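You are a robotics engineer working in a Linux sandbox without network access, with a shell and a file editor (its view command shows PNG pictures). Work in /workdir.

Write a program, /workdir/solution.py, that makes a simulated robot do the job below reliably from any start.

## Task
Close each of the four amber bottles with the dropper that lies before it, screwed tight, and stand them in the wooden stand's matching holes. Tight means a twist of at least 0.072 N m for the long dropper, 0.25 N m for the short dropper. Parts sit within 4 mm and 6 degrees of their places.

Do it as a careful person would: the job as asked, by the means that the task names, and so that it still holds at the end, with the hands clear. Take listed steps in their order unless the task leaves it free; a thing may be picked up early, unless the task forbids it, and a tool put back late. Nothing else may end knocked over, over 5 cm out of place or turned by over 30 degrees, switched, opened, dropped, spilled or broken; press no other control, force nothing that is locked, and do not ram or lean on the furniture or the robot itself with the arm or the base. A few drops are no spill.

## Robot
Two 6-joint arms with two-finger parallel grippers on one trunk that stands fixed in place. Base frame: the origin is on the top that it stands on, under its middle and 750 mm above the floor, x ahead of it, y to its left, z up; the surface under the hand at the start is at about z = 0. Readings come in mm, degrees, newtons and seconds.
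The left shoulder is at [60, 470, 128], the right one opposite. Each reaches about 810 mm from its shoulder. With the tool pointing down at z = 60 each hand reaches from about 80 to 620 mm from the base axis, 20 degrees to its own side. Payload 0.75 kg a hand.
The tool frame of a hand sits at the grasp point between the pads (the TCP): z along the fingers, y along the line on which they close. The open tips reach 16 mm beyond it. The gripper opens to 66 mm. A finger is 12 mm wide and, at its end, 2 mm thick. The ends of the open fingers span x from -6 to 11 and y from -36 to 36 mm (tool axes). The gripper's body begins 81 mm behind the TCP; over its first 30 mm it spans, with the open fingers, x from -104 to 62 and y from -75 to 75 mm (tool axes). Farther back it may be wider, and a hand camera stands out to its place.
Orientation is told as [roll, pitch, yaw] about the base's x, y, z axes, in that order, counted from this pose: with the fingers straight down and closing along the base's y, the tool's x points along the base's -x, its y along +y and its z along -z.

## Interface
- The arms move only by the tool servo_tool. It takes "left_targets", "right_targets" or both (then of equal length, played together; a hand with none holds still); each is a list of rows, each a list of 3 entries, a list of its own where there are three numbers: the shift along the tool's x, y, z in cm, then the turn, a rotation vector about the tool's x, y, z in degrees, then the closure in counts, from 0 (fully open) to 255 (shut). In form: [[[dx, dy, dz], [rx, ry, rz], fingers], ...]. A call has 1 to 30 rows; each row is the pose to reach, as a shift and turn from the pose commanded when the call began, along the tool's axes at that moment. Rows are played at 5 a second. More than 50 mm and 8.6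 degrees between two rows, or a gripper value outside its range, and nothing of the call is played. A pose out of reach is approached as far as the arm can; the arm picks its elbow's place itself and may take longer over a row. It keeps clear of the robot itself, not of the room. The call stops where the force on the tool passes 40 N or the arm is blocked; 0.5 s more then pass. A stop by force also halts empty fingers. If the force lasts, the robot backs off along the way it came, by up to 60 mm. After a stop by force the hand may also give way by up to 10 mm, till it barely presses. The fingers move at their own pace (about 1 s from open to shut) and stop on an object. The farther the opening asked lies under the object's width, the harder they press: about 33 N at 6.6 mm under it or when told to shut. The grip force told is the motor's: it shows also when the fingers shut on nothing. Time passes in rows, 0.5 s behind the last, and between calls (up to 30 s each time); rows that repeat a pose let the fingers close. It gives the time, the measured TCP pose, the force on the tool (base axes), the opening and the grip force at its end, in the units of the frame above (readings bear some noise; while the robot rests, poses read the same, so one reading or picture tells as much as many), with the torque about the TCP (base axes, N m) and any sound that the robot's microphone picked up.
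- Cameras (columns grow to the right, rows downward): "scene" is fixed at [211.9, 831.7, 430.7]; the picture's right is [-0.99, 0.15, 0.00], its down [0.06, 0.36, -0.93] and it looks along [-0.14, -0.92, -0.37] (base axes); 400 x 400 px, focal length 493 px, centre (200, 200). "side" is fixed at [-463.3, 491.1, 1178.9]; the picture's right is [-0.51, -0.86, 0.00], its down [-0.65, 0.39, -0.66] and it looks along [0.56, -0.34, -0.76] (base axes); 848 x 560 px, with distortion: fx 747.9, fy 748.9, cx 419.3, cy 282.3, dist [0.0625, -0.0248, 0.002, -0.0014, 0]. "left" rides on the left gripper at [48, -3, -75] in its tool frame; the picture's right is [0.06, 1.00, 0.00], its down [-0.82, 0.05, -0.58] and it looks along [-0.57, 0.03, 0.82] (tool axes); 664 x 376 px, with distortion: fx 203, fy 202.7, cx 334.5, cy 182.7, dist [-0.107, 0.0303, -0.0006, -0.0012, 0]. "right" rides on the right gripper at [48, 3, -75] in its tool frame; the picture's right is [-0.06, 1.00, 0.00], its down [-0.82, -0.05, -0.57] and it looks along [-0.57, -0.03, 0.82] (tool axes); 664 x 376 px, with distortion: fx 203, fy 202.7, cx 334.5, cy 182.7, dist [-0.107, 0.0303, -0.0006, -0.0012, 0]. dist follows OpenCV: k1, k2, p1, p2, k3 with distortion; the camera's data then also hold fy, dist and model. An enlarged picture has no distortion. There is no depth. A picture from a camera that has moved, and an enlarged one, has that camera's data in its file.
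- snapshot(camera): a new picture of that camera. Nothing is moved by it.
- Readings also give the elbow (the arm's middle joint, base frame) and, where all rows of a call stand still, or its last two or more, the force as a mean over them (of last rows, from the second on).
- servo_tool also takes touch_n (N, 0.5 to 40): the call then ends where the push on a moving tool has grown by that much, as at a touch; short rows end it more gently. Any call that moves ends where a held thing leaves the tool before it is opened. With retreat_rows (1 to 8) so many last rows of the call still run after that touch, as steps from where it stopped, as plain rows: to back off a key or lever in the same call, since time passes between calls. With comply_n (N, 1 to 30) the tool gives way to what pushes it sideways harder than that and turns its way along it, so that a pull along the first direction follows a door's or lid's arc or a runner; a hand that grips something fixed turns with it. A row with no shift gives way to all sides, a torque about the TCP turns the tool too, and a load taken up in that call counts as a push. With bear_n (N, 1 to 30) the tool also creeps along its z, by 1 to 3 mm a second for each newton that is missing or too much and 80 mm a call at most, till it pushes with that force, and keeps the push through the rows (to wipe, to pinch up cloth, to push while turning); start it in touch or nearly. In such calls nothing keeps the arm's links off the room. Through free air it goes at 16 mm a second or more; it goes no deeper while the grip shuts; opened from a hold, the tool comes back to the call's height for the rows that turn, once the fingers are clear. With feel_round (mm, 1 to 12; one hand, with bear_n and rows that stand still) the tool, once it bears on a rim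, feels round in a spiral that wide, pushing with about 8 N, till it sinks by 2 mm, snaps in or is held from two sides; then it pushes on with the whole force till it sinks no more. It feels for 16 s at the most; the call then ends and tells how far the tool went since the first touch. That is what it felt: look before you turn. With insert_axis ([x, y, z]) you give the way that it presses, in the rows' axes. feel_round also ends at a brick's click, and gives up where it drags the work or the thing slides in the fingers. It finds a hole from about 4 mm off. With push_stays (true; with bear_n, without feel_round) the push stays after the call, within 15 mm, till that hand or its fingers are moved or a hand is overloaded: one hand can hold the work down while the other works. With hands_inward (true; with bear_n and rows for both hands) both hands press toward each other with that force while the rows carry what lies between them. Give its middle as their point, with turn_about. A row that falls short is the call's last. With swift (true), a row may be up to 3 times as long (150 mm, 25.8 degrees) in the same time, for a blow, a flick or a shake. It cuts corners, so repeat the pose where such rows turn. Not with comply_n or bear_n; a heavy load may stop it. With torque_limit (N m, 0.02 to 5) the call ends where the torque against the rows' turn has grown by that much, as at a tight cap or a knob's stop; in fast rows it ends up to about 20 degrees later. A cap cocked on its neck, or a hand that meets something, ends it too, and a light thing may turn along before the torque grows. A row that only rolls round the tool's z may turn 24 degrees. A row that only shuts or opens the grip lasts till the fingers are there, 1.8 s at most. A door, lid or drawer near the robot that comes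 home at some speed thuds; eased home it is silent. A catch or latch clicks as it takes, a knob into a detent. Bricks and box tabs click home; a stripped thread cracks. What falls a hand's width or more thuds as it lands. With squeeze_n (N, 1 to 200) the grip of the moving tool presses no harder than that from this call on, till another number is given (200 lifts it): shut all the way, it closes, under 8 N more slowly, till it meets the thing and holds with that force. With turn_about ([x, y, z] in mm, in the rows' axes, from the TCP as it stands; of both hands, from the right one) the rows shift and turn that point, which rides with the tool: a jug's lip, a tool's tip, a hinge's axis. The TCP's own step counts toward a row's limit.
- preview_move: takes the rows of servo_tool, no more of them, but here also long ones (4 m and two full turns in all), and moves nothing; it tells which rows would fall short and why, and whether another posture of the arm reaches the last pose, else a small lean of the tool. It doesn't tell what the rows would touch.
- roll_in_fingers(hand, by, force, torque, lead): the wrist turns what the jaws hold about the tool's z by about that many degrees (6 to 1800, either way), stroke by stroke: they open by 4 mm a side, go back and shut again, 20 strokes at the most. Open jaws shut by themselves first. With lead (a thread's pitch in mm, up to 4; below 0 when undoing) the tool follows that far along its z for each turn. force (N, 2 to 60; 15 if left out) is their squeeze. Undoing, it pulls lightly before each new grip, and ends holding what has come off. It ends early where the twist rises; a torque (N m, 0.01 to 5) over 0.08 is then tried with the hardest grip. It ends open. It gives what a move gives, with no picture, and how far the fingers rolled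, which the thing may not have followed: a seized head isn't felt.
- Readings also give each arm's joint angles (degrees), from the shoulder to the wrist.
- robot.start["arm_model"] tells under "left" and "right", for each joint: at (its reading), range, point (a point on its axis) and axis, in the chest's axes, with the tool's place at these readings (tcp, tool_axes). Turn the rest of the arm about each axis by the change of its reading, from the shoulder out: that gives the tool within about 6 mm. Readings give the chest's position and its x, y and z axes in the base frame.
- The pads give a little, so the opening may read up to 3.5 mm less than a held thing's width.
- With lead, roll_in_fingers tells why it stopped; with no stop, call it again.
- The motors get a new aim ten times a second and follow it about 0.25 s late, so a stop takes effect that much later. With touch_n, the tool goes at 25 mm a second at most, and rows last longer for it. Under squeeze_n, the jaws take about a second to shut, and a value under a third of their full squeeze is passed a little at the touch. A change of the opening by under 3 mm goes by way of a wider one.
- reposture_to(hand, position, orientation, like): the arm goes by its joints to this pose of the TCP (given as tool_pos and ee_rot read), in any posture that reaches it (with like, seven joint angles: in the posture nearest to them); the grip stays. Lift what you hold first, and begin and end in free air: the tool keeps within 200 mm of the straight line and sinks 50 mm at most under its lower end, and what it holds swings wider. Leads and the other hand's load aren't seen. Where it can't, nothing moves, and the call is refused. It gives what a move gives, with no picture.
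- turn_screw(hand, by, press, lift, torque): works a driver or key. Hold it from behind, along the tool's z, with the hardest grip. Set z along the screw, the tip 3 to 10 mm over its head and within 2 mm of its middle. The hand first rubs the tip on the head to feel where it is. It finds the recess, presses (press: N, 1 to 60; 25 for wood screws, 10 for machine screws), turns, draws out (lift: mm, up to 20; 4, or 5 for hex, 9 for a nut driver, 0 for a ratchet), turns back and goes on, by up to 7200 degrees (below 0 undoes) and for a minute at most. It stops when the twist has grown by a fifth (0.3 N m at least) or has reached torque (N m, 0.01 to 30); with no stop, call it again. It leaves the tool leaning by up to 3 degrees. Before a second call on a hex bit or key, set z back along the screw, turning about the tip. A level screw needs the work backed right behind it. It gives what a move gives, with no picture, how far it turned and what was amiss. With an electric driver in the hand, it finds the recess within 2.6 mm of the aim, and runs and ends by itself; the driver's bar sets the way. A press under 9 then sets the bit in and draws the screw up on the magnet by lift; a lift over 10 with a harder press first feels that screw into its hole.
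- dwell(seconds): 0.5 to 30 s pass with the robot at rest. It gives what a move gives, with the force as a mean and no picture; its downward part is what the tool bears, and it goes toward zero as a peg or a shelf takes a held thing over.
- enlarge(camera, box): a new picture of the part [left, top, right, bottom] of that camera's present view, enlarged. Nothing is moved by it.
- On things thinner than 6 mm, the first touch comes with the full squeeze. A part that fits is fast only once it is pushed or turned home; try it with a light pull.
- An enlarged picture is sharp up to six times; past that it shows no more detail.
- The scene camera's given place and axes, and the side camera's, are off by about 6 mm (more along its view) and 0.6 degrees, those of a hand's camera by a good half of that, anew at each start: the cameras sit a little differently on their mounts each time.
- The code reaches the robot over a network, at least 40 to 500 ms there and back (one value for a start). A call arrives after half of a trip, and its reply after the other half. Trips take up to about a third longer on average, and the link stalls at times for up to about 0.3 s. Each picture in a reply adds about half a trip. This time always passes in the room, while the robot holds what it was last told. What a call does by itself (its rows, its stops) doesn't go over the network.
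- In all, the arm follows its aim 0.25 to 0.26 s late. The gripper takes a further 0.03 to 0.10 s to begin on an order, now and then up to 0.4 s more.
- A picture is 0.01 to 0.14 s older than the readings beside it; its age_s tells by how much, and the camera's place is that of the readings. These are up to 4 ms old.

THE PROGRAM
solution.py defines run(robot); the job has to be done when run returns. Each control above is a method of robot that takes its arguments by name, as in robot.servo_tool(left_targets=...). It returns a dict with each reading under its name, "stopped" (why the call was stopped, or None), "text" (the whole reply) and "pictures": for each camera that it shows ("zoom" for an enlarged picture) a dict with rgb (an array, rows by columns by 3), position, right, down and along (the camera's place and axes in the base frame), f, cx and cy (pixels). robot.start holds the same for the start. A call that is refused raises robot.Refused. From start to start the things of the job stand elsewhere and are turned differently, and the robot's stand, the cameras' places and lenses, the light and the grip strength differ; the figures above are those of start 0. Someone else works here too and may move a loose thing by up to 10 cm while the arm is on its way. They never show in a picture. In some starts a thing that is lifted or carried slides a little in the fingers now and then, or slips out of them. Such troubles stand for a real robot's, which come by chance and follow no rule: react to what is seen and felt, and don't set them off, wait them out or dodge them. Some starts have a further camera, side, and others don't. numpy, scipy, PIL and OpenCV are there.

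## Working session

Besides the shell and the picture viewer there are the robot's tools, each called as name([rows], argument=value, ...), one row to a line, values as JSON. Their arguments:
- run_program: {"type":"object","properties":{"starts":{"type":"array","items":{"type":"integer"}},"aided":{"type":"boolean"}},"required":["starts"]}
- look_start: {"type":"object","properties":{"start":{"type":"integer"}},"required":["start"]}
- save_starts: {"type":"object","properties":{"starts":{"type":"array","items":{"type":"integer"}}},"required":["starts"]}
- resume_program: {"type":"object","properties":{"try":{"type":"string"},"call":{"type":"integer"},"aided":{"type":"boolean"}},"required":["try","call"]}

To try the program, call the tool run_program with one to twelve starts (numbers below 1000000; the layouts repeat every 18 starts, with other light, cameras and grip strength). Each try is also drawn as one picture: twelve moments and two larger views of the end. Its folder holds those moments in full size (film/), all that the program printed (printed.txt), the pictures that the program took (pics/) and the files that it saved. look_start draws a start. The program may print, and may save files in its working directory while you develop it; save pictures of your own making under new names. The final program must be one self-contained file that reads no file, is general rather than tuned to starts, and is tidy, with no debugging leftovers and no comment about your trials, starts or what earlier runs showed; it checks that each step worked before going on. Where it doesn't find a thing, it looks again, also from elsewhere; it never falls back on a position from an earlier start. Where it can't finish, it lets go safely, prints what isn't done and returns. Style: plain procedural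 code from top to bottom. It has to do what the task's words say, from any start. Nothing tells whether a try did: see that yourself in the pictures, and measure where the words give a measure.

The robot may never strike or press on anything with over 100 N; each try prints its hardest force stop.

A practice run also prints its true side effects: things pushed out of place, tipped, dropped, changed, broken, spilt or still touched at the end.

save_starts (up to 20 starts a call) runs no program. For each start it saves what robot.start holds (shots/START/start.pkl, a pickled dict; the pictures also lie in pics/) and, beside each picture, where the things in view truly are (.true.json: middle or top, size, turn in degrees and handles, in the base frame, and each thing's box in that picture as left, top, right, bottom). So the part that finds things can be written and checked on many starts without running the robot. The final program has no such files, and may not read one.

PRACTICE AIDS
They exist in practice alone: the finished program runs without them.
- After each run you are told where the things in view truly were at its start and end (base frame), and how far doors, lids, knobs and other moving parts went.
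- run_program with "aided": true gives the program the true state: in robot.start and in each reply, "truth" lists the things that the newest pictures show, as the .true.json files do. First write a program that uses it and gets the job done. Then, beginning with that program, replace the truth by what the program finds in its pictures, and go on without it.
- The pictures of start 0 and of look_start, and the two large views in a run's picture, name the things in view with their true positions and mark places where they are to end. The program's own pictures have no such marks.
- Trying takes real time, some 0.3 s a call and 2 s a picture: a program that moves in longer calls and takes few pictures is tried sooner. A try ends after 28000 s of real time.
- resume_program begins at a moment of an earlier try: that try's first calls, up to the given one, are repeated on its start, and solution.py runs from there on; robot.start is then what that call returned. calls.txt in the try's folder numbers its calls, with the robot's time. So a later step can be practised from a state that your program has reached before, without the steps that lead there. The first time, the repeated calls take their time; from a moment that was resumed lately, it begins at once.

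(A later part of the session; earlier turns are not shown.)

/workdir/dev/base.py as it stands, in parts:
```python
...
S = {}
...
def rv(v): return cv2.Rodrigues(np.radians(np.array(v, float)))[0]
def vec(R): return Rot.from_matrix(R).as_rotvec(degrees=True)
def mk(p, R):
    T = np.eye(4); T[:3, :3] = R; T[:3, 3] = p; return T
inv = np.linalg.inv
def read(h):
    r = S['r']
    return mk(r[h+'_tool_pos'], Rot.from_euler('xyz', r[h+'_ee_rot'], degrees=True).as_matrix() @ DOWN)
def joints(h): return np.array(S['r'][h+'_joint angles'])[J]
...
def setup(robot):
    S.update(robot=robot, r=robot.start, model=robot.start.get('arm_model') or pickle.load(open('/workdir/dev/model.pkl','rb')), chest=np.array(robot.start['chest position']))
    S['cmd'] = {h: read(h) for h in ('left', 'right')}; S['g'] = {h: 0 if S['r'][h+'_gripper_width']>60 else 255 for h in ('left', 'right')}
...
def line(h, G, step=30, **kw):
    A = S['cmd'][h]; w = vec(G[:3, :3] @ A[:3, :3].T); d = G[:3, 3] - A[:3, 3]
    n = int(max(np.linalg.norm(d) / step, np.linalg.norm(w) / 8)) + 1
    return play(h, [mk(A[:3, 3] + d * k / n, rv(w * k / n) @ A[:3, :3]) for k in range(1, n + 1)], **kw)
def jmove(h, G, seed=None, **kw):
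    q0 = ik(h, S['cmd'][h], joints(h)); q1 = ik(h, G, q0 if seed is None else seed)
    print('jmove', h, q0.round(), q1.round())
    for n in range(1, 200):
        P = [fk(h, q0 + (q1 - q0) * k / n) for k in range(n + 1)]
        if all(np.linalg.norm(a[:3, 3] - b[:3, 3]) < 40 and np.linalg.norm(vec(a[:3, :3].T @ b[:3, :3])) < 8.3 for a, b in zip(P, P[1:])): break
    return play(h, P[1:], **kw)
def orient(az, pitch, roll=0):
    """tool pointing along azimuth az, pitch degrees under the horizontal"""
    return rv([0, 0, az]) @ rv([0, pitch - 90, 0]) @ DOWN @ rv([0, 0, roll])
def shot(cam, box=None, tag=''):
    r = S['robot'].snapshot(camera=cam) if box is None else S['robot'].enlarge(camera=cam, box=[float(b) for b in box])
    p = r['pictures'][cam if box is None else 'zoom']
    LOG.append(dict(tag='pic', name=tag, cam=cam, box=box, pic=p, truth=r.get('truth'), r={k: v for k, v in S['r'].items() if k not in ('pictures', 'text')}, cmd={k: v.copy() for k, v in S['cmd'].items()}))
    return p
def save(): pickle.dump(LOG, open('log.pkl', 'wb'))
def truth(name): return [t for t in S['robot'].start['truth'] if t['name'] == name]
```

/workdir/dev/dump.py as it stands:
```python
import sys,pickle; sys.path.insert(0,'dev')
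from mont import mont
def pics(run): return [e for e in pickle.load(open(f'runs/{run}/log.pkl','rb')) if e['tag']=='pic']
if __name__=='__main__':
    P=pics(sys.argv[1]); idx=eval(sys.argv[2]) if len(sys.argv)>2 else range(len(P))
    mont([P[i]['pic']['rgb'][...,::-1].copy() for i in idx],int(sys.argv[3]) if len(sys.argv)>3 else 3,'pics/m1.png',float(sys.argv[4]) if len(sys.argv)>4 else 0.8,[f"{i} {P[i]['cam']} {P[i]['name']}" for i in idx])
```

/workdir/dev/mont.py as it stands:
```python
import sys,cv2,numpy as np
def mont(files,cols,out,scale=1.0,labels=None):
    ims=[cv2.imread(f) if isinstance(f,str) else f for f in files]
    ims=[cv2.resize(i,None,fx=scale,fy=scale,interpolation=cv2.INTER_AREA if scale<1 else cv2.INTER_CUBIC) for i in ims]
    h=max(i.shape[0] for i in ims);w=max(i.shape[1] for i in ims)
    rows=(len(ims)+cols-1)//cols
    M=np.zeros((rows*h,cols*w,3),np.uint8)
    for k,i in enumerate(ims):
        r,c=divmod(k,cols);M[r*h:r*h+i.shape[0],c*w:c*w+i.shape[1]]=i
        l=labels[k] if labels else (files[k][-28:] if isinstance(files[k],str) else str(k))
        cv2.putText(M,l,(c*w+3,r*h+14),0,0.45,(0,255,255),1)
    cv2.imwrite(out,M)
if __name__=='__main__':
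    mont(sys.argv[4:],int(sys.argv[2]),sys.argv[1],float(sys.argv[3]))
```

View /workdir/pics/m1.png

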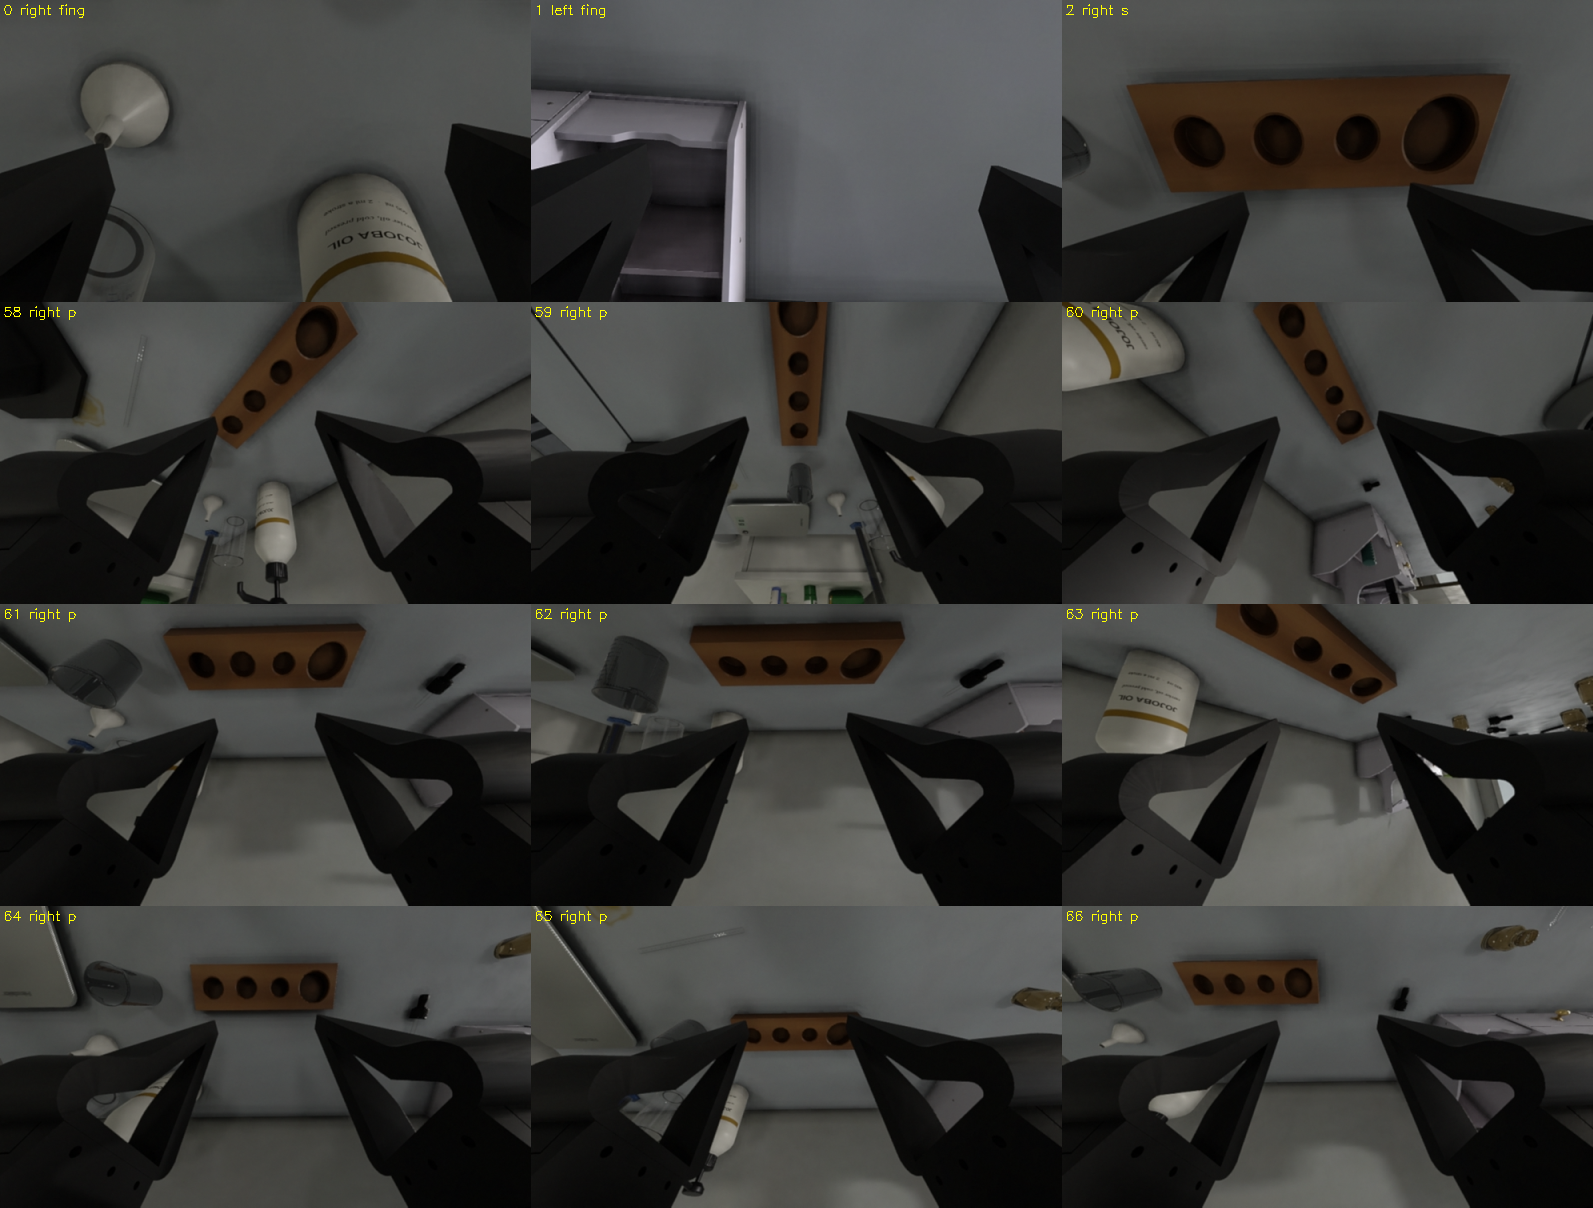

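```bash
cd /workdir; cat > dev/a3.py <<'E'
import sys; sys.path.insert(0,'dev')
from base import *
from dump import pics
from scipy.optimize import least_squares
from scipy.ndimage import map_coordinates, gaussian_filter1d
np.set_printoptions(precision=2,suppress=True,linewidth=200)
def camT(p): return mk(p['position'],Rot.from_matrix(np.array([p['right'],p['down'],p['along']]).T).as_matrix())
def proj(p,X): return X[:,:2]/X[:,2:]*p['f']+[p['cx'],p['cy']]
def standfit(p,c,T0=None):
    rgb=cv2.GaussianBlur(p['rgb'].astype(np.float32),(0,0),0.7); F=(rgb[...,0]-rgb[...,2]); V=rgb.mean(2)
    T=inv(camT(p))@mk([c[0],c[1],0],np.eye(3)) if T0 is None else T0
    C=np.array([[x,y,z] for x in(-32,32) for y in(-107,107) for z in (0,24.)])
    for rng in [60,40,25,15,8,5,3,3]:
        X=C@T[:3,:3].T+T[:3,3]; uv=proj(p,X); hi=cv2.convexHull(uv.astype(np.float32),returnPoints=False).ravel()
        P=[];N=[]
        for a,b in zip(hi,np.roll(hi,-1)):
            n=int(np.linalg.norm(C[a]-C[b])/2); t=np.linspace(.05,.95,n)[:,None]; d=uv[b]-uv[a]; nn=np.array([d[1],-d[0]])/np.linalg.norm(d)
            if nn@(uv[a]-uv.mean(0))<0: nn=-nn
            P.append(C[a]+(C[b]-C[a])*t); N.append(np.tile(nn,(n,1)))
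        P=np.vstack(P);N=np.vstack(N); u=proj(p,P@T[:3,:3].T+T[:3,3]); s=np.arange(-rng-3,rng+3.01,.25)
        Q=u[:,None]+N[:,None]*s[None,:,None]-0.5
        f=map_coordinates(F,[Q[...,1],Q[...,0]],order=1,cval=np.nan); g=-np.gradient(gaussian_filter1d(f,2,axis=1),axis=1); g=np.nan_to_num(g); g[:,:12]=0; g[:,-12:]=0
        if rng>10: g=g*(np.roll(f,-12,1)<10); g=np.nan_to_num(g)
        k=g.argmax(1); i=np.arange(len(k)); out=Q[i,np.minimum(k+12,len(s)-1)]
        ok=(g[i,k]>1)&(map_coordinates(V,[out[:,1],out[:,0]],order=1)>28); tgt=u+N*s[k][:,None]
        def TT(x): return T@mk(x[:3],rv(x[3:]))
        def res(x):
            A=TT(x); return ((proj(p,P[ok]@A[:3,:3].T+A[:3,3])-tgt[ok])*N[ok]).sum(1)
        o=least_squares(lambda x:np.r_[res(x),x*[.05,.05,.05,.2,.2,.2]],np.zeros(6),loss='soft_l1',f_scale=max(.5,rng/10)); T=TT(o.x)
    return T,np.median(np.abs(res(np.zeros(6)))),ok.mean()
if __name__=='__main__':
  for s in sys.argv[1:]:
    P=pics(f'004_start{s}'); c=[t for t in P[0]['truth'] if 'stand' in t['name']][0]['centre']; out=[]
    st=pickle.load(open(f'shots/{s}/start.pkl','rb')); S.update(model=st['arm_model'],chest=np.array(st['chest position']))
    for i,e in enumerate(P[2:]):
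        p=e['pic']; S['r']=e['r']
        T,err,fr=standfit(p,c); Ct=mk([c[0],c[1],0],np.eye(3))@inv(T); Cr=camT(p); R=read('right'); Tt=Ct@inv(Cr)@R
        if (i<38 and s=='0') or i>55 or i==0: print(s,i+2,'read',R[:3,3],'true-read',(Tt[:3,3]-R[:3,3]).round(1),'rot',vec(Tt[:3,:3]@R[:3,:3].T).round(1),'q',joints('right').round(),round(err,2),round(fr,2))
E
python3 dev/a3.py 0 9 11
```

```text
0 2 read [ 361.  -359.   114.8] true-read [ 0.6 -3.2 -0.6] rot [-0.9  2.3  3.9] q [ 20.  -3. 116.  -0.  67.  20.] 0.25 0.97
0 3 read [ 361.4 -359.   113. ] true-read [ 0.8 -3.5 -1.4] rot [-0.8  2.3  4. ] q [ 20.  -3. 116.  -0.  66.  20.] 0.25 0.97
0 4 read [ 361.4 -360.   111.7] true-read [ 0.5 -3.4 -1.3] rot [-0.8  2.1  4. ] q [ 20.  -3. 116.  -0.  66.  20.] 0.24 0.96
0 5 read [ 362.4 -360.5  110.3] true-read [-0.  -3.5 -1.3] rot [-0.7  2.   4. ] q [ 20.  -2. 116.  -0.  66.  20.] 0.24 0.96
0 6 read [ 364.3 -360.3  110.5] true-read [-0.5 -3.9 -1.5] rot [-0.6  1.5  4. ] q [ 20.  -2. 116.  -0.  66.  20.] 0.01 0.98
0 7 read [ 368.3 -360.2  110.6] true-read [-0.7 -3.8 -1.3] rot [-0.6  1.4  4. ] q [ 20.  -2. 115.  -0.  67.  20.] 0.0 1.0
0 8 read [ 368.5 -360.3  110.5] true-read [-0.6 -3.7 -1.4] rot [-0.6  1.4  4. ] q [ 20.  -1. 115.  -0.  67.  20.] 0.0 1.0
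0 9 read [ 368.2 -360.4  110.2] true-read [-0.4 -3.8 -1.5] rot [-0.7  1.5  4. ] q [ 20.  -1. 115.  -0.  67.  20.] 0.0 1.0
0 10 read [ 366.6 -361.   109. ] true-read [-0.9 -3.7 -1.6] rot [-0.6  1.4  4. ] q [ 20.  -2. 115.  -0.  67.  20.] 0.0 0.99
0 11 read [ 363.7 -361.2  107.6] true-read [-0.6 -3.8 -1.5] rot [-0.6  1.5  4. ] q [ 20.  -2. 116.  -0.  67.  20.] 0.0 0.95
0 12 read [ 362.1 -361.4  108. ] true-read [ 0.1 -3.9 -1.4] rot [-0.7  1.8  4. ] q [ 20.  -2. 116.  -0.  67.  20.] 0.03 0.95
0 13 read [ 358.  -361.2  108. ] true-read [ 0.9 -2.3 -1.4] rot [-1.2  2.6  3.9] q [ 20.  -3. 117.  -0.  66.  20.] 0.25 0.91
0 14 read [ 357.9 -361.2  107.9] true-read [ 1.  -2.4 -1.4] rot [-1.1  2.6  3.9] q [ 20.  -3. 117.  -0.  66.  20.] 0.25 0.91
0 15 read [ 357.9 -361.2  108. ] true-read [ 1.  -2.  -1.3] rot [-1.2  2.6  3.9] q [ 20.  -3. 117.  -0.  66.  20.] 0.25 0.91
0 16 read [ 358.  -360.6  108.3] true-read [ 1.  -2.5 -1.3] rot [-1.1  2.6  3.9] q [ 20.  -3. 117.  -0.  66.  20.] 0.25 0.92
0 17 read [ 357.7 -358.5  108.4] true-read [ 1.1 -2.4 -1.3] rot [-1.1  2.8  3.9] q [ 21.  -3. 117.  -0.  66.  20.] 0.26 0.92
0 18 read [ 358.2 -357.   109.4] true-read [ 0.9 -2.9 -1.5] rot [-1.   2.6  4. ] q [ 21.  -3. 116.  -0.  66.  21.] 0.25 0.93
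0 19 read [ 358.3 -352.6  110.1] true-read [ 1.3 -3.5 -1.5] rot [-0.8  2.7  4. ] q [ 22.  -2. 116.  -0.  66.  22.] 0.25 0.94
0 20 read [ 358.4 -352.5  110.2] true-read [ 1.1 -3.2 -1.6] rot [-0.9  2.6  4. ] q [ 22.  -2. 116.  -0.  66.  22.] 0.25 0.94
0 21 read [ 359.2 -354.2  110.3] true-read [ 1.  -2.9 -1.5] rot [-1.   2.6  3.9] q [ 21.  -2. 116.  -0.  66.  21.] 0.25 0.94
0 22 read [ 360.  -355.8  110.3] true-read [ 1.  -3.2 -1.5] rot [-0.9  2.5  4. ] q [ 21.  -2. 116.  -0.  66.  21.] 0.24 0.94
0 23 read [ 360.9 -357.7  110.3] true-read [ 0.6 -3.6 -1.6] rot [-0.7  2.2  4. ] q [ 21.  -2. 116.  -0.  66.  21.] 0.25 0.95
0 24 read [ 361.4 -359.2  110.2] true-read [ 0.5 -3.7 -1.8] rot [-0.7  2.2  4. ] q [ 20.  -2. 116.  -0.  66.  20.] 0.23 0.96
0 25 read [ 361.4 -363.2  109. ] true-read [ 0.1 -3.6 -1.5] rot [-0.7  2.   4. ] q [ 20.  -2. 116.  -0.  66.  20.] 0.24 0.95
0 26 read [ 361.2 -362.9  109. ] true-read [ 0.3 -3.7 -1.5] rot [-0.7  2.1  4. ] q [ 20.  -2. 116.  -0.  66.  20.] 0.24 0.95
0 27 read [ 360.5 -361.7  109. ] true-read [ 0.4 -3.2 -1.4] rot [-0.9  2.2  4. ] q [ 20.  -3. 116.  -0.  66.  20.] 0.25 0.94
0 28 read [ 360.3 -361.7  109.1] true-read [ 0.6 -3.2 -1.4] rot [-0.9  2.3  4. ] q [ 20.  -3. 116.  -0.  66.  20.] 0.25 0.94
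0 29 read [ 359.1 -362.   109.2] true-read [ 0.5 -3.2 -1.4] rot [-0.9  2.4  4. ] q [ 20.  -3. 116.  -0.  67.  20.] 0.25 0.93
0 30 read [ 357.9 -361.9  109.8] true-read [ 0.5 -2.3 -1.4] rot [-1.1  2.4  4. ] q [ 20.  -3. 116.  -0.  67.  20.] 0.24 0.91
0 31 read [ 358.6 -361.7  113.4] true-read [ 0.6 -3.  -1.3] rot [-0.9  2.4  3.9] q [ 20.  -3. 116.  -0.  68.  20.] 0.24 0.93
0 32 read [ 358.9 -361.6  113.7] true-read [ 0.9 -3.2 -1.4] rot [-0.8  2.5  4. ] q [ 20.  -3. 116.  -0.  68.  20.] 0.25 0.93
0 33 read [ 360.1 -361.   114. ] true-read [ 0.6 -3.4 -1.3] rot [-0.8  2.2  4. ] q [ 20.  -3. 116.  -0.  68.  20.] 0.25 0.95
0 34 read [ 361.2 -360.8  113.8] true-read [ 0.3 -3.8 -1.5] rot [-0.7  2.1  4. ] q [ 20.  -3. 116.  -0.  67.  20.] 0.24 0.96
0 35 read [ 361.9 -360.5  113.3] true-read [ 0.4 -3.7 -1.4] rot [-0.8  2.1  4. ] q [ 20.  -3. 116.  -0.  67.  20.] 0.24 0.97
0 36 read [ 362.1 -360.5  112.2] true-read [ 0.3 -3.7 -1.8] rot [-0.8  2.1  4. ] q [ 20.  -3. 116.  -0.  66.  20.] 0.24 0.97
0 37 read [ 361.  -360.7  108.7] true-read [ 0.6 -3.2 -1.5] rot [-0.8  2.2  4. ] q [ 20.  -3. 117.  -0.  66.  20.] 0.24 0.95
0 38 read [ 360.4 -360.9  108.4] true-read [ 0.7 -3.3 -1.6] rot [-0.8  2.3  4. ] q [ 20.  -3. 117.  -0.  66.  20.] 0.25 0.95
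0 39 read [ 359.6 -361.3  108.5] true-read [ 0.8 -2.6 -1.2] rot [-1.   2.5  4. ] q [ 20.  -3. 117.  -0.  66.  20.] 0.24 0.94
0 58 read [ 349.3 -362.   153.9] true-read [ 0.2 -3.6 -1.5] rot [-0.5  1.6  3.9] q [ 21.  -7. 112.  -0.  76.  66.] 0.03 0.88
0 59 read [ 349.1 -360.7  174.2] true-read [-0.2 -1.3 -1.2] rot [-0.8  1.2  4. ] q [ 21.  -8. 109.  -0.  79. 111.] 0.01 0.81
0 60 read [ 349.2 -360.7  176. ] true-read [-0.7 -4.5 -1.7] rot [-0.9  1.1  3.9] q [ 21.  -8. 109.  -0.  80. -39.] 0.0 0.92
0 61 read [ 331.1 -360.5  159. ] true-read [-1.4 -4.1 -3. ] rot [-2.1  0.6  3.4] q [ 28. -22. 128. -11.  57.  33.] 0.25 0.99
0 62 read [ 291.3 -360.1  140.1] true-read [ 1.8 -5.9 -3.5] rot [-3.1 -0.1  2.2] q [ 47. -35. 148. -41.  47.  71.] 0.01 0.95
0 63 read [ 297.3 -399.5  137.9] true-read [-1.8  2.5 -4.8] rot [-2.  -1.   4.1] q [ -4. -39. 150.  39.  45. -67.] 0.01 0.81
0 64 read [ 398.9 -362.2  179.7] true-read [-0.7 -3.3  0.2] rot [0.5 1.6 3.7] q [ 15.  12.  85.   5. 101.  15.] 0.0 0.98
0 65 read [ 272.2 -359.9  179.6] true-read [-8.  -3.  -3.9] rot [-1.2 -1.1  3.6] q [ 28. -22. 121.  -0.  81.  27.] 0.01 0.82
0 66 read [ 348.5 -242.3  208.8] true-read [ 8.  -8.2 -0.3] rot [-0.4  3.6  3.9] q [38.  2. 92. -0. 87. 38.] 0.03 1.0
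9 2 read [ 361.1 -258.7  112.8] true-read [2.5 1.9 1.5] rot [1.  0.9 2.2] q [ 35.   5. 106.  -0.  68.  35.] 0.24 0.96
9 58 read [ 350.1 -262.3  151.6] true-read [1.1 0.8 1.7] rot [1.1 0.5 2.3] q [ 36.   2. 102.  -0.  77.  81.] 0.02 0.8
9 59 read [ 350.2 -260.8  171.4] true-read [-0.5  2.3  1.8] rot [0.7 0.3 2.3] q [ 36.   1.  99.  -0.  80. 126.] 0.01 0.83
9 60 read [ 350.5 -260.5  175.4] true-read [-2.6  3.4  1.3] rot [ 1.2 -0.9  2.4] q [ 36.   1.  99.  -1.  81. -24.] 0.0 0.86
9 61 read [ 330.8 -260.1  157.6] true-read [-5.6  2.   1.5] rot [ 0.  -1.5  2.3] q [ 46. -10. 117. -17.  61.  53.] 0.24 0.89
9 62 read [ 291.  -260.   138.7] true-read [-6.4  1.  -0.3] rot [-1.  -0.6  2. ] q [ 64. -17. 135. -46.  53.  90.] 0.01 0.78
9 63 read [ 300.6 -300.6  139. ] true-read [-5.   1.2  2.8] rot [-0.7 -3.1  1.4] q [ 32. -32. 146.   9.  27. -14.] 0.01 0.75
9 64 read [ 400.4 -261.   178.5] true-read [1.1 2.1 0.4] rot [ 1.9 -0.3  2.2] q [ 28.  20.  74.   8. 103.  28.] 0.01 0.67
9 65 read [ 271.6 -260.1  178.2] true-read [-15.5   4.9  -4.7] rot [ 0.4 -4.7  2.1] q [ 45. -10. 111.  -0.  80.  45.] 0.01 0.76
9 66 read [ 348.3 -141.5  206.6] true-read [ 5.5 -1.4  6. ] rot [2.2 2.  2.6] q [49. 16. 73. -0. 91. 49.] 0.01 1.0
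11 2 read [ 410.6 -308.5  117.3] true-read [ 0.8 -0.8 -2. ] rot [2.2 2.5 1.7] q [ 25.   8. 101.  -0.  70.  25.] 0.25 1.0
11 58 read [ 400.4 -310.6  151.1] true-read [-4.  -0.8 -1.7] rot [2.6 0.4 1.9] q [25.  6. 98. -0. 78. 70.] 0.04 0.88
11 59 read [ 400.1 -311.   171.7] true-read [-2.6  1.1 -1.2] rot [2.3 1.2 1.9] q [ 25.   5.  95.  -1.  82. 115.] 0.0 0.84
11 60 read [ 399.9 -311.5  175. ] true-read [-3.6 -0.  -1.9] rot [2.1 0.3 2.1] q [ 25.   4.  95.  -1.  82. -34.] 0.01 0.89
11 61 read [ 381.4 -310.   158. ] true-read [-5.2 -1.3 -3.2] rot [0.8 0.1 1.4] q [ 32.  -8. 115. -13.  57.  38.] 0.24 1.0
11 62 read [ 342.5 -311.4  139.6] true-read [-2.9 -5.3 -5.6] rot [-0.4  0.4  0.5] q [ 46. -19. 136. -44.  43.  74.] 0.01 0.97
11 63 read [ 347.2 -351.8  138.7] true-read [-0.9  0.7 -0.3] rot [ 0.4 -1.9  1. ] q [ 11. -26. 142.  34.  32. -53.] 0.07 0.79
11 64 read [ 450.4 -310.9  180.4] true-read [-1.5 -2.  -0.5] rot [3.7 1.3 2.2] q [ 19.  26.  65.   6. 108.  20.] 0.01 1.0
11 65 read [ 322.4 -310.5  178.6] true-read [-20.9   3.4 -10.5] rot [ 1.3 -4.4  1.5] q [ 32.  -8. 109.  -0.  80.  31.] 0.01 0.78
11 66 read [ 395.5 -191.3  205.4] true-read [ 3.8 -6.1  3.6] rot [3.2 3.9 2.5] q [40. 15. 74. -0. 91. 40.] 0.0 1.0
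```

```bash
cd /workdir; cat >> dev/base.py <<'E'
def camT(p): return mk(p['position'],Rot.from_matrix(np.array([p['right'],p['down'],p['along']]).T).as_matrix())
def zoom_at(h,X,half,tag=''):
    """zoom on world point X (read frame), half-height of the view in px"""
    p=S['robot'].start['pictures'].get(h) or S['pics'][h]
    if h in('left','right'):
        s=1 if h=='left' else -1
        C=read(h)@mk([48,-3*s,-75],Rot.from_matrix(np.array([[.06*s,1,0],[-.82,.05*s,-.575],[-.57,.03*s,.82]]).T).as_matrix())
    else: C=camT(p)
    x=(inv(C)@np.r_[X,1])[:3]
    u=cv2.projectPoints(x[None],np.zeros(3),np.zeros(3),np.array([[p['f'],0,p['cx']],[0,p.get('fy',p['f']),p['cy']],[0,0,1]]),np.array(p.get('dist',np.zeros(5)),float))[0].ravel()
    H,W=p['rgb'].shape[:2]
    return shot(h,[max(0,u[0]-half),max(0,u[1]-half),min(W,u[0]+half),min(H,u[1]+half)],tag)
E
cat > dev/e3.py <<'E'
def run(robot):
    setup(robot)
    try: main()
    finally: save()
def prof(h,c,az,z,d,half,tag):
    c=np.array(c,float); u=np.array([np.cos(np.radians(az)),np.sin(np.radians(az)),0])
    P=c-u*d; P[2]=230
    jmove(h,mk(P,orient(az,35))); P[2]=z; line(h,mk(P,orient(az,35)),step=20)
    zoom_at(h,c,half,tag); zoom_at(h,c+[0,0,c[2]-12],31,tag+'neck'); zoom_at(h,c-[0,0,c[2]-12],36,tag+'foot')
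    P[2]=230; line(h,mk(P,orient(az,35)))
def top(h,c,yaw,zs,tag,zc):
    for z in zs:
        line(h,mk([c[0],c[1],z],orient(yaw,90))); zoom_at(h,[c[0],c[1],zc],55,tag)
    line(h,mk([c[0],c[1],230],orient(yaw,90)))
def main():
    L=truth('large dropper bottle')[0]['centre']
    if L[0]==132:
        prof('right',[403,15,28],55,45,55,55,'squat')
        jmove('right',mk([300,-250,260],orient(30,90)))
        prof('left',L,-80,70,70,85,'large')
        jmove('left',mk([132,100,230],orient(-80,90)))
        top('left',L,-80,[190,150],'large',90)
        top('left',[216,175],-60,[140,100],'slim',40)
        top('left',[330,274],-45,[100,60,40],'short',10)
    else:
        jmove('right',mk([300,-250,260],orient(30,90)))
        prof('left',[361,2,29],-60,48,55,55,'slim')
        jmove('left',mk([310,120,230],orient(-16,90)))
        top('left',[312,122],-16,[100,60,40],'short',10)
        line('left',mk([312,122,100],orient(-106,90)))
        line('left',mk([312-8,122-30,40],orient(-106,90))); zoom_at('left',[312,122,10],60,'shortside')
        line('left',mk([312,122,230],orient(-60,90)))
    jmove('left',mk([300,90,220],orient(-30,90)))
    jmove('right',mk([230,-110,290],orient(60,35)))
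    zoom_at('right',[300,90,300],150,'grip'); zoom_at('right',[300,90,250],70,'grip'); zoom_at('scene',[300,90,300],90,'grip'); zoom_at('scene',[200,-150,330],90,'grip')
    line('left',mk([300,90,220],orient(-120,90)))
    zoom_at('right',[300,90,300],150,'grip'); zoom_at('right',[300,90,250],70,'grip')
E
cat dev/base.py dev/e3.py > solution.py
```

```text
(no output)
```

run_program(starts=[10,14], aided=true)

```text
start 10: the program ran to its end; ended at 41 s after 40 calls; force stops 0; side effects: none; picture: runs/005_start10/film.png
truly, at the start (base frame, mm): large dropper bottle middle [132.0, 72.0, 56.0], turned -143.0 degrees; slim dropper bottle middle [216.0, 175.0, 29.0], turned 126.0 degrees; squat dropper bottle middle [265.0, 3.0, 28.0], turned 32.0 degrees; squat dropper bottle middle [403.0, 15.0, 28.0], turned 51.0 degrees; long dropper middle [187.0, 250.0, 8.0], turned -77.0 degrees; short dropper middle [330.0, 274.0, 10.0], turned -135.0 degrees; short dropper middle [384.0, 153.0, 10.0], turned -127.0 degrees; short dropper middle [355.0, 58.0, 10.0], turned -68.0 degrees; perfume cap middle [513.0, 234.0, 159.0], turned -82.0 degrees; deodorant cap middle [509.0, 58.0, 100.0], turned -94.0 degrees; wooden bottle stand middle [400.0, -310.0, 12.0], turned -90.0 degrees; perfume bottle middle [513.0, 234.0, 111.0], turned -82.0 degrees; roll-on deodorant middle [509.0, 58.0, 57.0], turned -94.0 degrees; organiser lid middle [543.0, 218.0, 121.0], turned to -0.0 degrees (shut 0.0, open 67.0); swivel mirror middle [596.0, 219.0, 239.0], turned to 124.1 degrees (shut 0.0, open 180.0); organiser top drawer middle [546.0, 219.0, 80.0], slid to 0.0 (shut 0.0, open 140.0)
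truly, at the end (base frame, mm): large dropper bottle middle [132.0, 72.0, 56.0], turned -143.0 degrees; slim dropper bottle middle [216.0, 175.0, 29.0], turned 126.0 degrees; squat dropper bottle middle [265.0, 3.0, 28.0], turned 32.0 degrees; squat dropper bottle middle [403.0, 15.0, 28.0], turned 51.0 degrees; long dropper middle [187.0, 250.0, 8.0], turned -77.0 degrees; short dropper middle [330.0, 274.0, 10.0], turned -135.0 degrees; short dropper middle [384.0, 153.0, 10.0], turned -127.0 degrees; short dropper middle [355.0, 58.0, 10.0], turned -68.0 degrees; deodorant cap middle [509.0, 58.0, 100.0], turned -94.0 degrees; perfume cap middle [513.0, 234.0, 159.0], turned -82.0 degrees; roll-on deodorant middle [509.0, 58.0, 57.0], turned -94.0 degrees; perfume bottle middle [513.0, 234.0, 111.0], turned -82.0 degrees; organiser lid middle [543.0, 218.0, 121.0], turned to -0.0 degrees (shut 0.0, open 67.0); organiser top drawer middle [546.0, 219.0, 80.0], slid to 0.0 (shut 0.0, open 140.0); swivel mirror middle [596.0, 219.0, 239.0], turned to 124.1 degrees (shut 0.0, open 180.0); organiser bottom drawer middle [545.0, 219.0, 23.0], slid to 0.0 (shut 0.0, open 140.0)
truly, parts that move: organiser lid turns from 0 (shut) to 67 (open) degrees: -0 at the start, -0 to -0 on the way, -0 at the end; swivel mirror turns from 0 (shut) to 180 (open) degrees: 124.1 at the start, 124.1 to 124.1 on the way, 124.1 at the end; organiser top drawer slides from 0 (shut) to 140 (open) mm: 0 at the start, 0 to 0 on the way, 0 at the end; organiser bottom drawer slides from 0 (shut) to 140 (open) mm: 0 at the start, 0 to 0 on the way, 0 at the end; oil pump slides from 0 (shut) to 15 (open) mm: -0 at the start, -0 to -0 on the way, -0 at the end
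jmove right [52. 17. 69. -0. 94. 52.] [ 55.   5. 100.   1.  20.  -1.]
jmove right [ 55.   5. 100.   1.  20.  -1.] [43. -6. 91.  0. 95. 12.]
jmove left [ 49.   2.  73.  -0. 105.  49.] [ 79. -35. 137.   1.  23.  -2.]
jmove left [ 79. -35. 137.   1.  23.  -2.] [79.  3. 86. -0. 91. -1.]
jmove left [36. -5. 95. -0. 90. -9.] [58. 18. 67.  0. 95. 28.]
jmove right [43. -6. 91.  0. 95. 12.] [ 68. -23. 118. -13.  32.  15.]

start 14: the program ran to its end; ended at 43 s after 28 calls; force stops 0; side effects: none; picture: runs/005_start14/film.png
truly, at the start (base frame, mm): large dropper bottle middle [256.0, 440.0, 56.0], turned -116.0 degrees; slim dropper bottle middle [361.0, 2.0, 29.0], turned -122.0 degrees; squat dropper bottle middle [335.0, -59.0, 28.0], turned -51.0 degrees; squat dropper bottle middle [148.0, -60.0, 28.0], turned 157.0 degrees; long dropper middle [229.0, 363.0, 8.0], turned -123.0 degrees; short dropper middle [226.0, 217.0, 10.0], turned -109.0 degrees; short dropper middle [316.0, 121.0, 10.0], turned -106.0 degrees; short dropper middle [255.0, -60.0, 10.0], turned -83.0 degrees; deodorant cap middle [459.0, 58.0, 100.0], turned -94.0 degrees; roll-on deodorant middle [459.0, 58.0, 57.0], turned -94.0 degrees; perfume cap middle [463.0, 234.0, 159.0], turned -82.0 degrees; swivel mirror middle [546.0, 219.0, 239.0], turned to 124.1 degrees (shut 0.0, open 180.0); perfume bottle middle [463.0, 234.0, 111.0], turned -82.0 degrees; organiser lid middle [493.0, 218.0, 121.0], turned to -0.0 degrees (shut 0.0, open 67.0); organiser top drawer middle [496.0, 219.0, 80.0], slid to 0.0 (shut 0.0, open 140.0); make-up organiser middle [505.0, 218.0, 129.0], turned -90.0 degrees
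truly, at the end (base frame, mm): large dropper bottle middle [256.0, 440.0, 56.0], turned -116.0 degrees; slim dropper bottle middle [361.0, 2.0, 29.0], turned -122.0 degrees; squat dropper bottle middle [335.0, -59.0, 28.0], turned -51.0 degrees; squat dropper bottle middle [148.0, -60.0, 28.0], turned 157.0 degrees; long dropper middle [229.0, 363.0, 8.0], turned -123.0 degrees; short dropper middle [226.0, 217.0, 10.0], turned -109.0 degrees; short dropper middle [316.0, 121.0, 10.0], turned -106.0 degrees; short dropper middle [255.0, -60.0, 10.0], turned -83.0 degrees; deodorant cap middle [459.0, 58.0, 100.0], turned -94.0 degrees; perfume cap middle [463.0, 234.0, 159.0], turned -82.0 degrees; roll-on deodorant middle [459.0, 58.0, 57.0], turned -94.0 degrees; perfume bottle middle [463.0, 234.0, 111.0], turned -82.0 degrees; organiser lid middle [493.0, 218.0, 121.0], turned to -0.0 degrees (shut 0.0, open 67.0); organiser top drawer middle [496.0, 219.0, 80.0], slid to 0.0 (shut 0.0, open 140.0); swivel mirror middle [546.0, 219.0, 239.0], turned to 124.1 degrees (shut 0.0, open 180.0); make-up organiser middle [505.0, 218.0, 129.0], turned -90.0 degrees
truly, parts that move: swivel mirror turns from 0 (shut) to 180 (open) degrees: 124.1 at the start, 124.1 to 124.1 on the way, 124.1 at the end; organiser lid turns from 0 (shut) to 67 (open) degrees: -0 at the start, -0 to -0 on the way, -0 at the end; organiser top drawer slides from 0 (shut) to 140 (open) mm: 0 at the start, 0 to 0 on the way, 0 at the end; oil pump slides from 0 (shut) to 15 (open) mm: -0 at the start, -0 to -0 on the way, -0 at the end; organiser bottom drawer slides from 0 (shut) to 140 (open) mm: 0 at the start, 0 to 0 on the way, 0 at the end
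jmove right [ 64.  39.  34.   0. 108.  64.] [43. -6. 91.  0. 95. 12.]
jmove left [ 49.  -5.  78.  -0. 108.  49.] [ 55.  -2. 108.  11.  19. -13.]
jmove left [ 55.  -2. 108.  11.  19. -13.] [54. 14. 71.  0. 95. 38.]
jmove left [54. 14. 71. -0. 95. -6.] [58. 18. 67.  0. 95. 28.]
jmove right [43. -6. 91.  0. 95. 12.] [ 68. -23. 118. -13.  32.  15.]
```

```bash
cd /workdir; python3 - <<'E'
import sys; sys.path.insert(0,'dev')
from dump import *
A=pics('005_start10');B=pics('005_start14')
sel=[A[0],A[3],B[0],A[1],A[4],B[1],A[6],A[7],A[9],A[12],B[5],B[6]]
mont([e['pic']['rgb'][...,::-1].copy() for e in sel],3,'pics/m1.png',0.9,[e['name'] for e in sel])
import numpy as np
sel=[A[13],A[17],A[14],A[18],A[15],B[9]]
mont([(255*(e['pic']['rgb'][...,::-1]/255.)**0.55).astype(np.uint8) for e in sel],2,'pics/m2.png',1.0,[e['name'] for e in sel])
E
```

```text
(no output)
```

View /workdir/pics/m1.png

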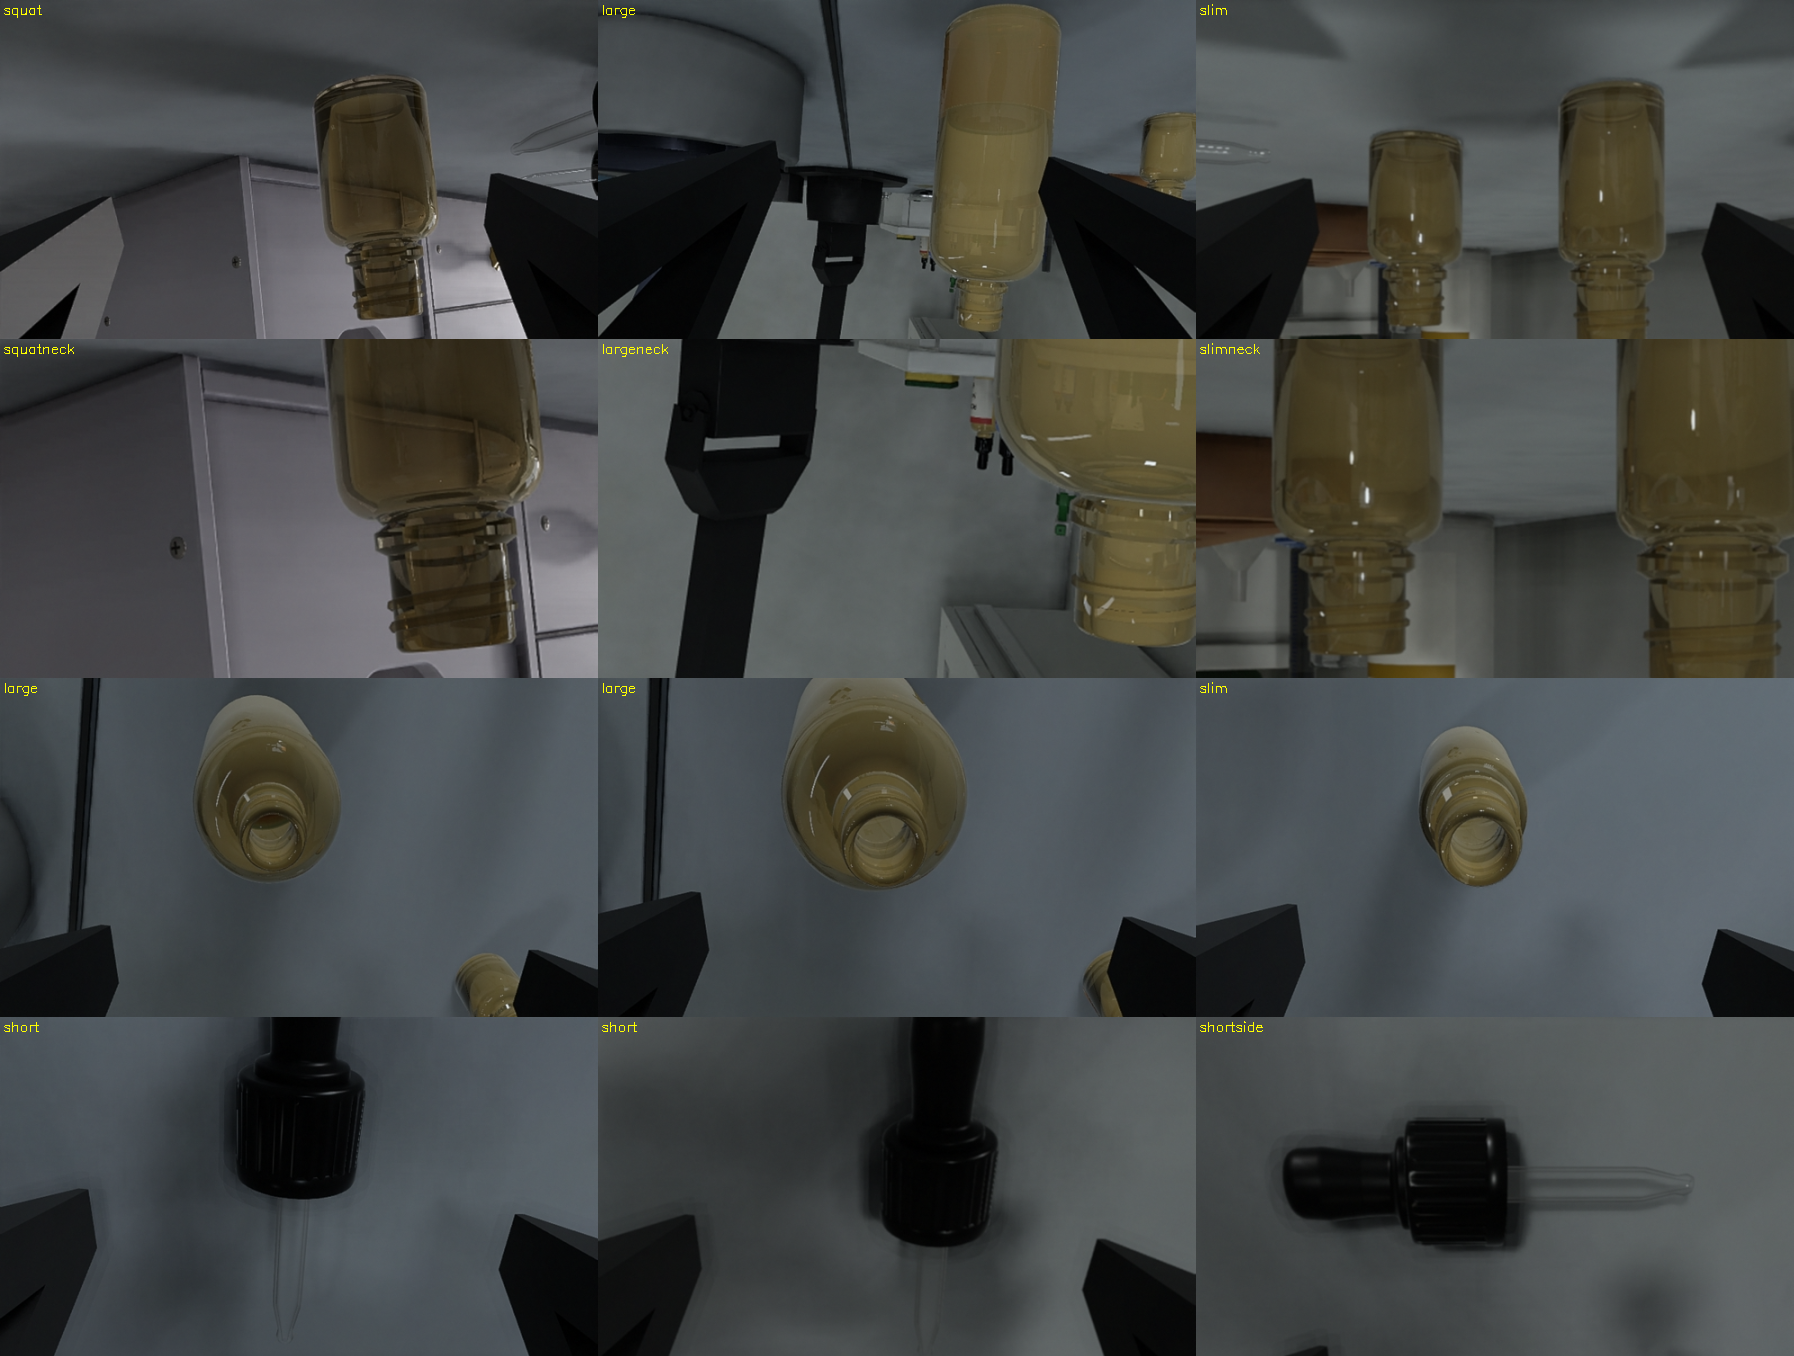

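View /workdir/pics/m2.png

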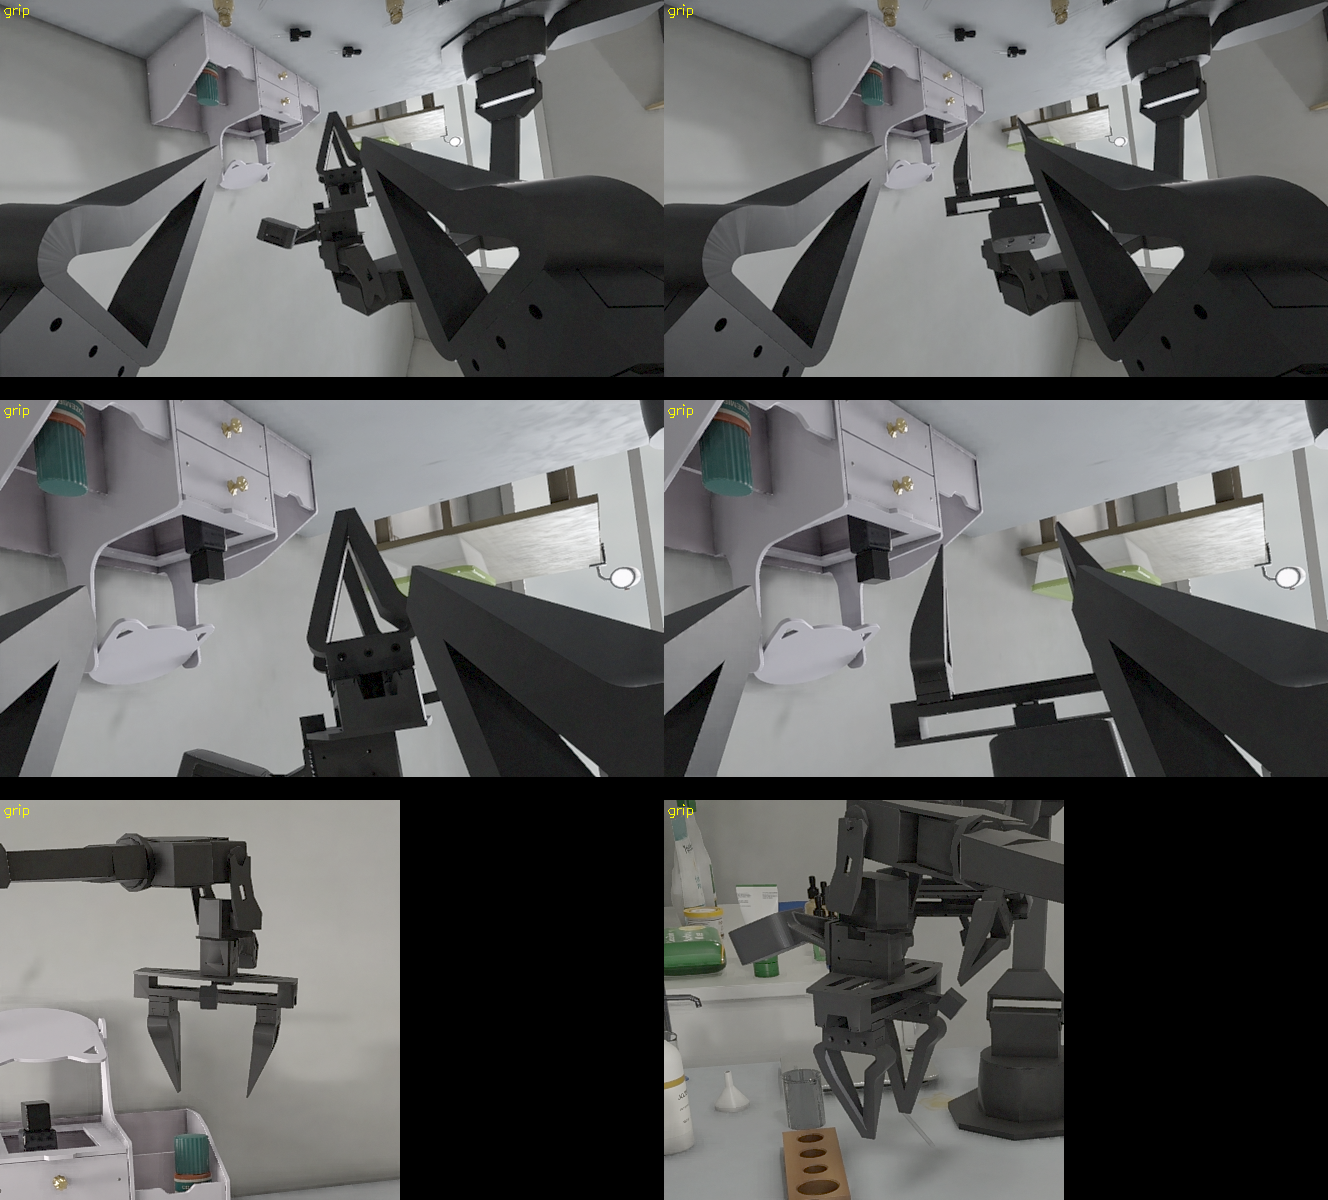

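```bash
cd /workdir
python3 - <<'E'
import sys; sys.path.insert(0,'dev')
from dump import *
import numpy as np,cv2
A=pics('005_start10');B=pics('005_start14')
out=[]
for e,(x0,x1) in [(A[0],(320,520)),(B[0],(370,570)),(A[3],(340,540)),(A[7],(200,400))]:
    im=e['pic']['rgb'][:,x0:x1].astype(np.float32)
    g=cv2.GaussianBlur(im,(0,0),.8); ch=(g[...,0]-g[...,2])/(g.sum(2)+15)
    out.append(np.vstack([(255*(im[...,::-1]/170).clip(0,1)**.8).astype(np.uint8),cv2.applyColorMap(((ch+.1)*600).clip(0,255).astype(np.uint8),cv2.COLORMAP_JET)]))
cv2.imwrite('pics/m1.png',cv2.resize(np.hstack(out),None,fx=2,fy=2,interpolation=cv2.INTER_CUBIC))
E
```

```text
(no output)
```

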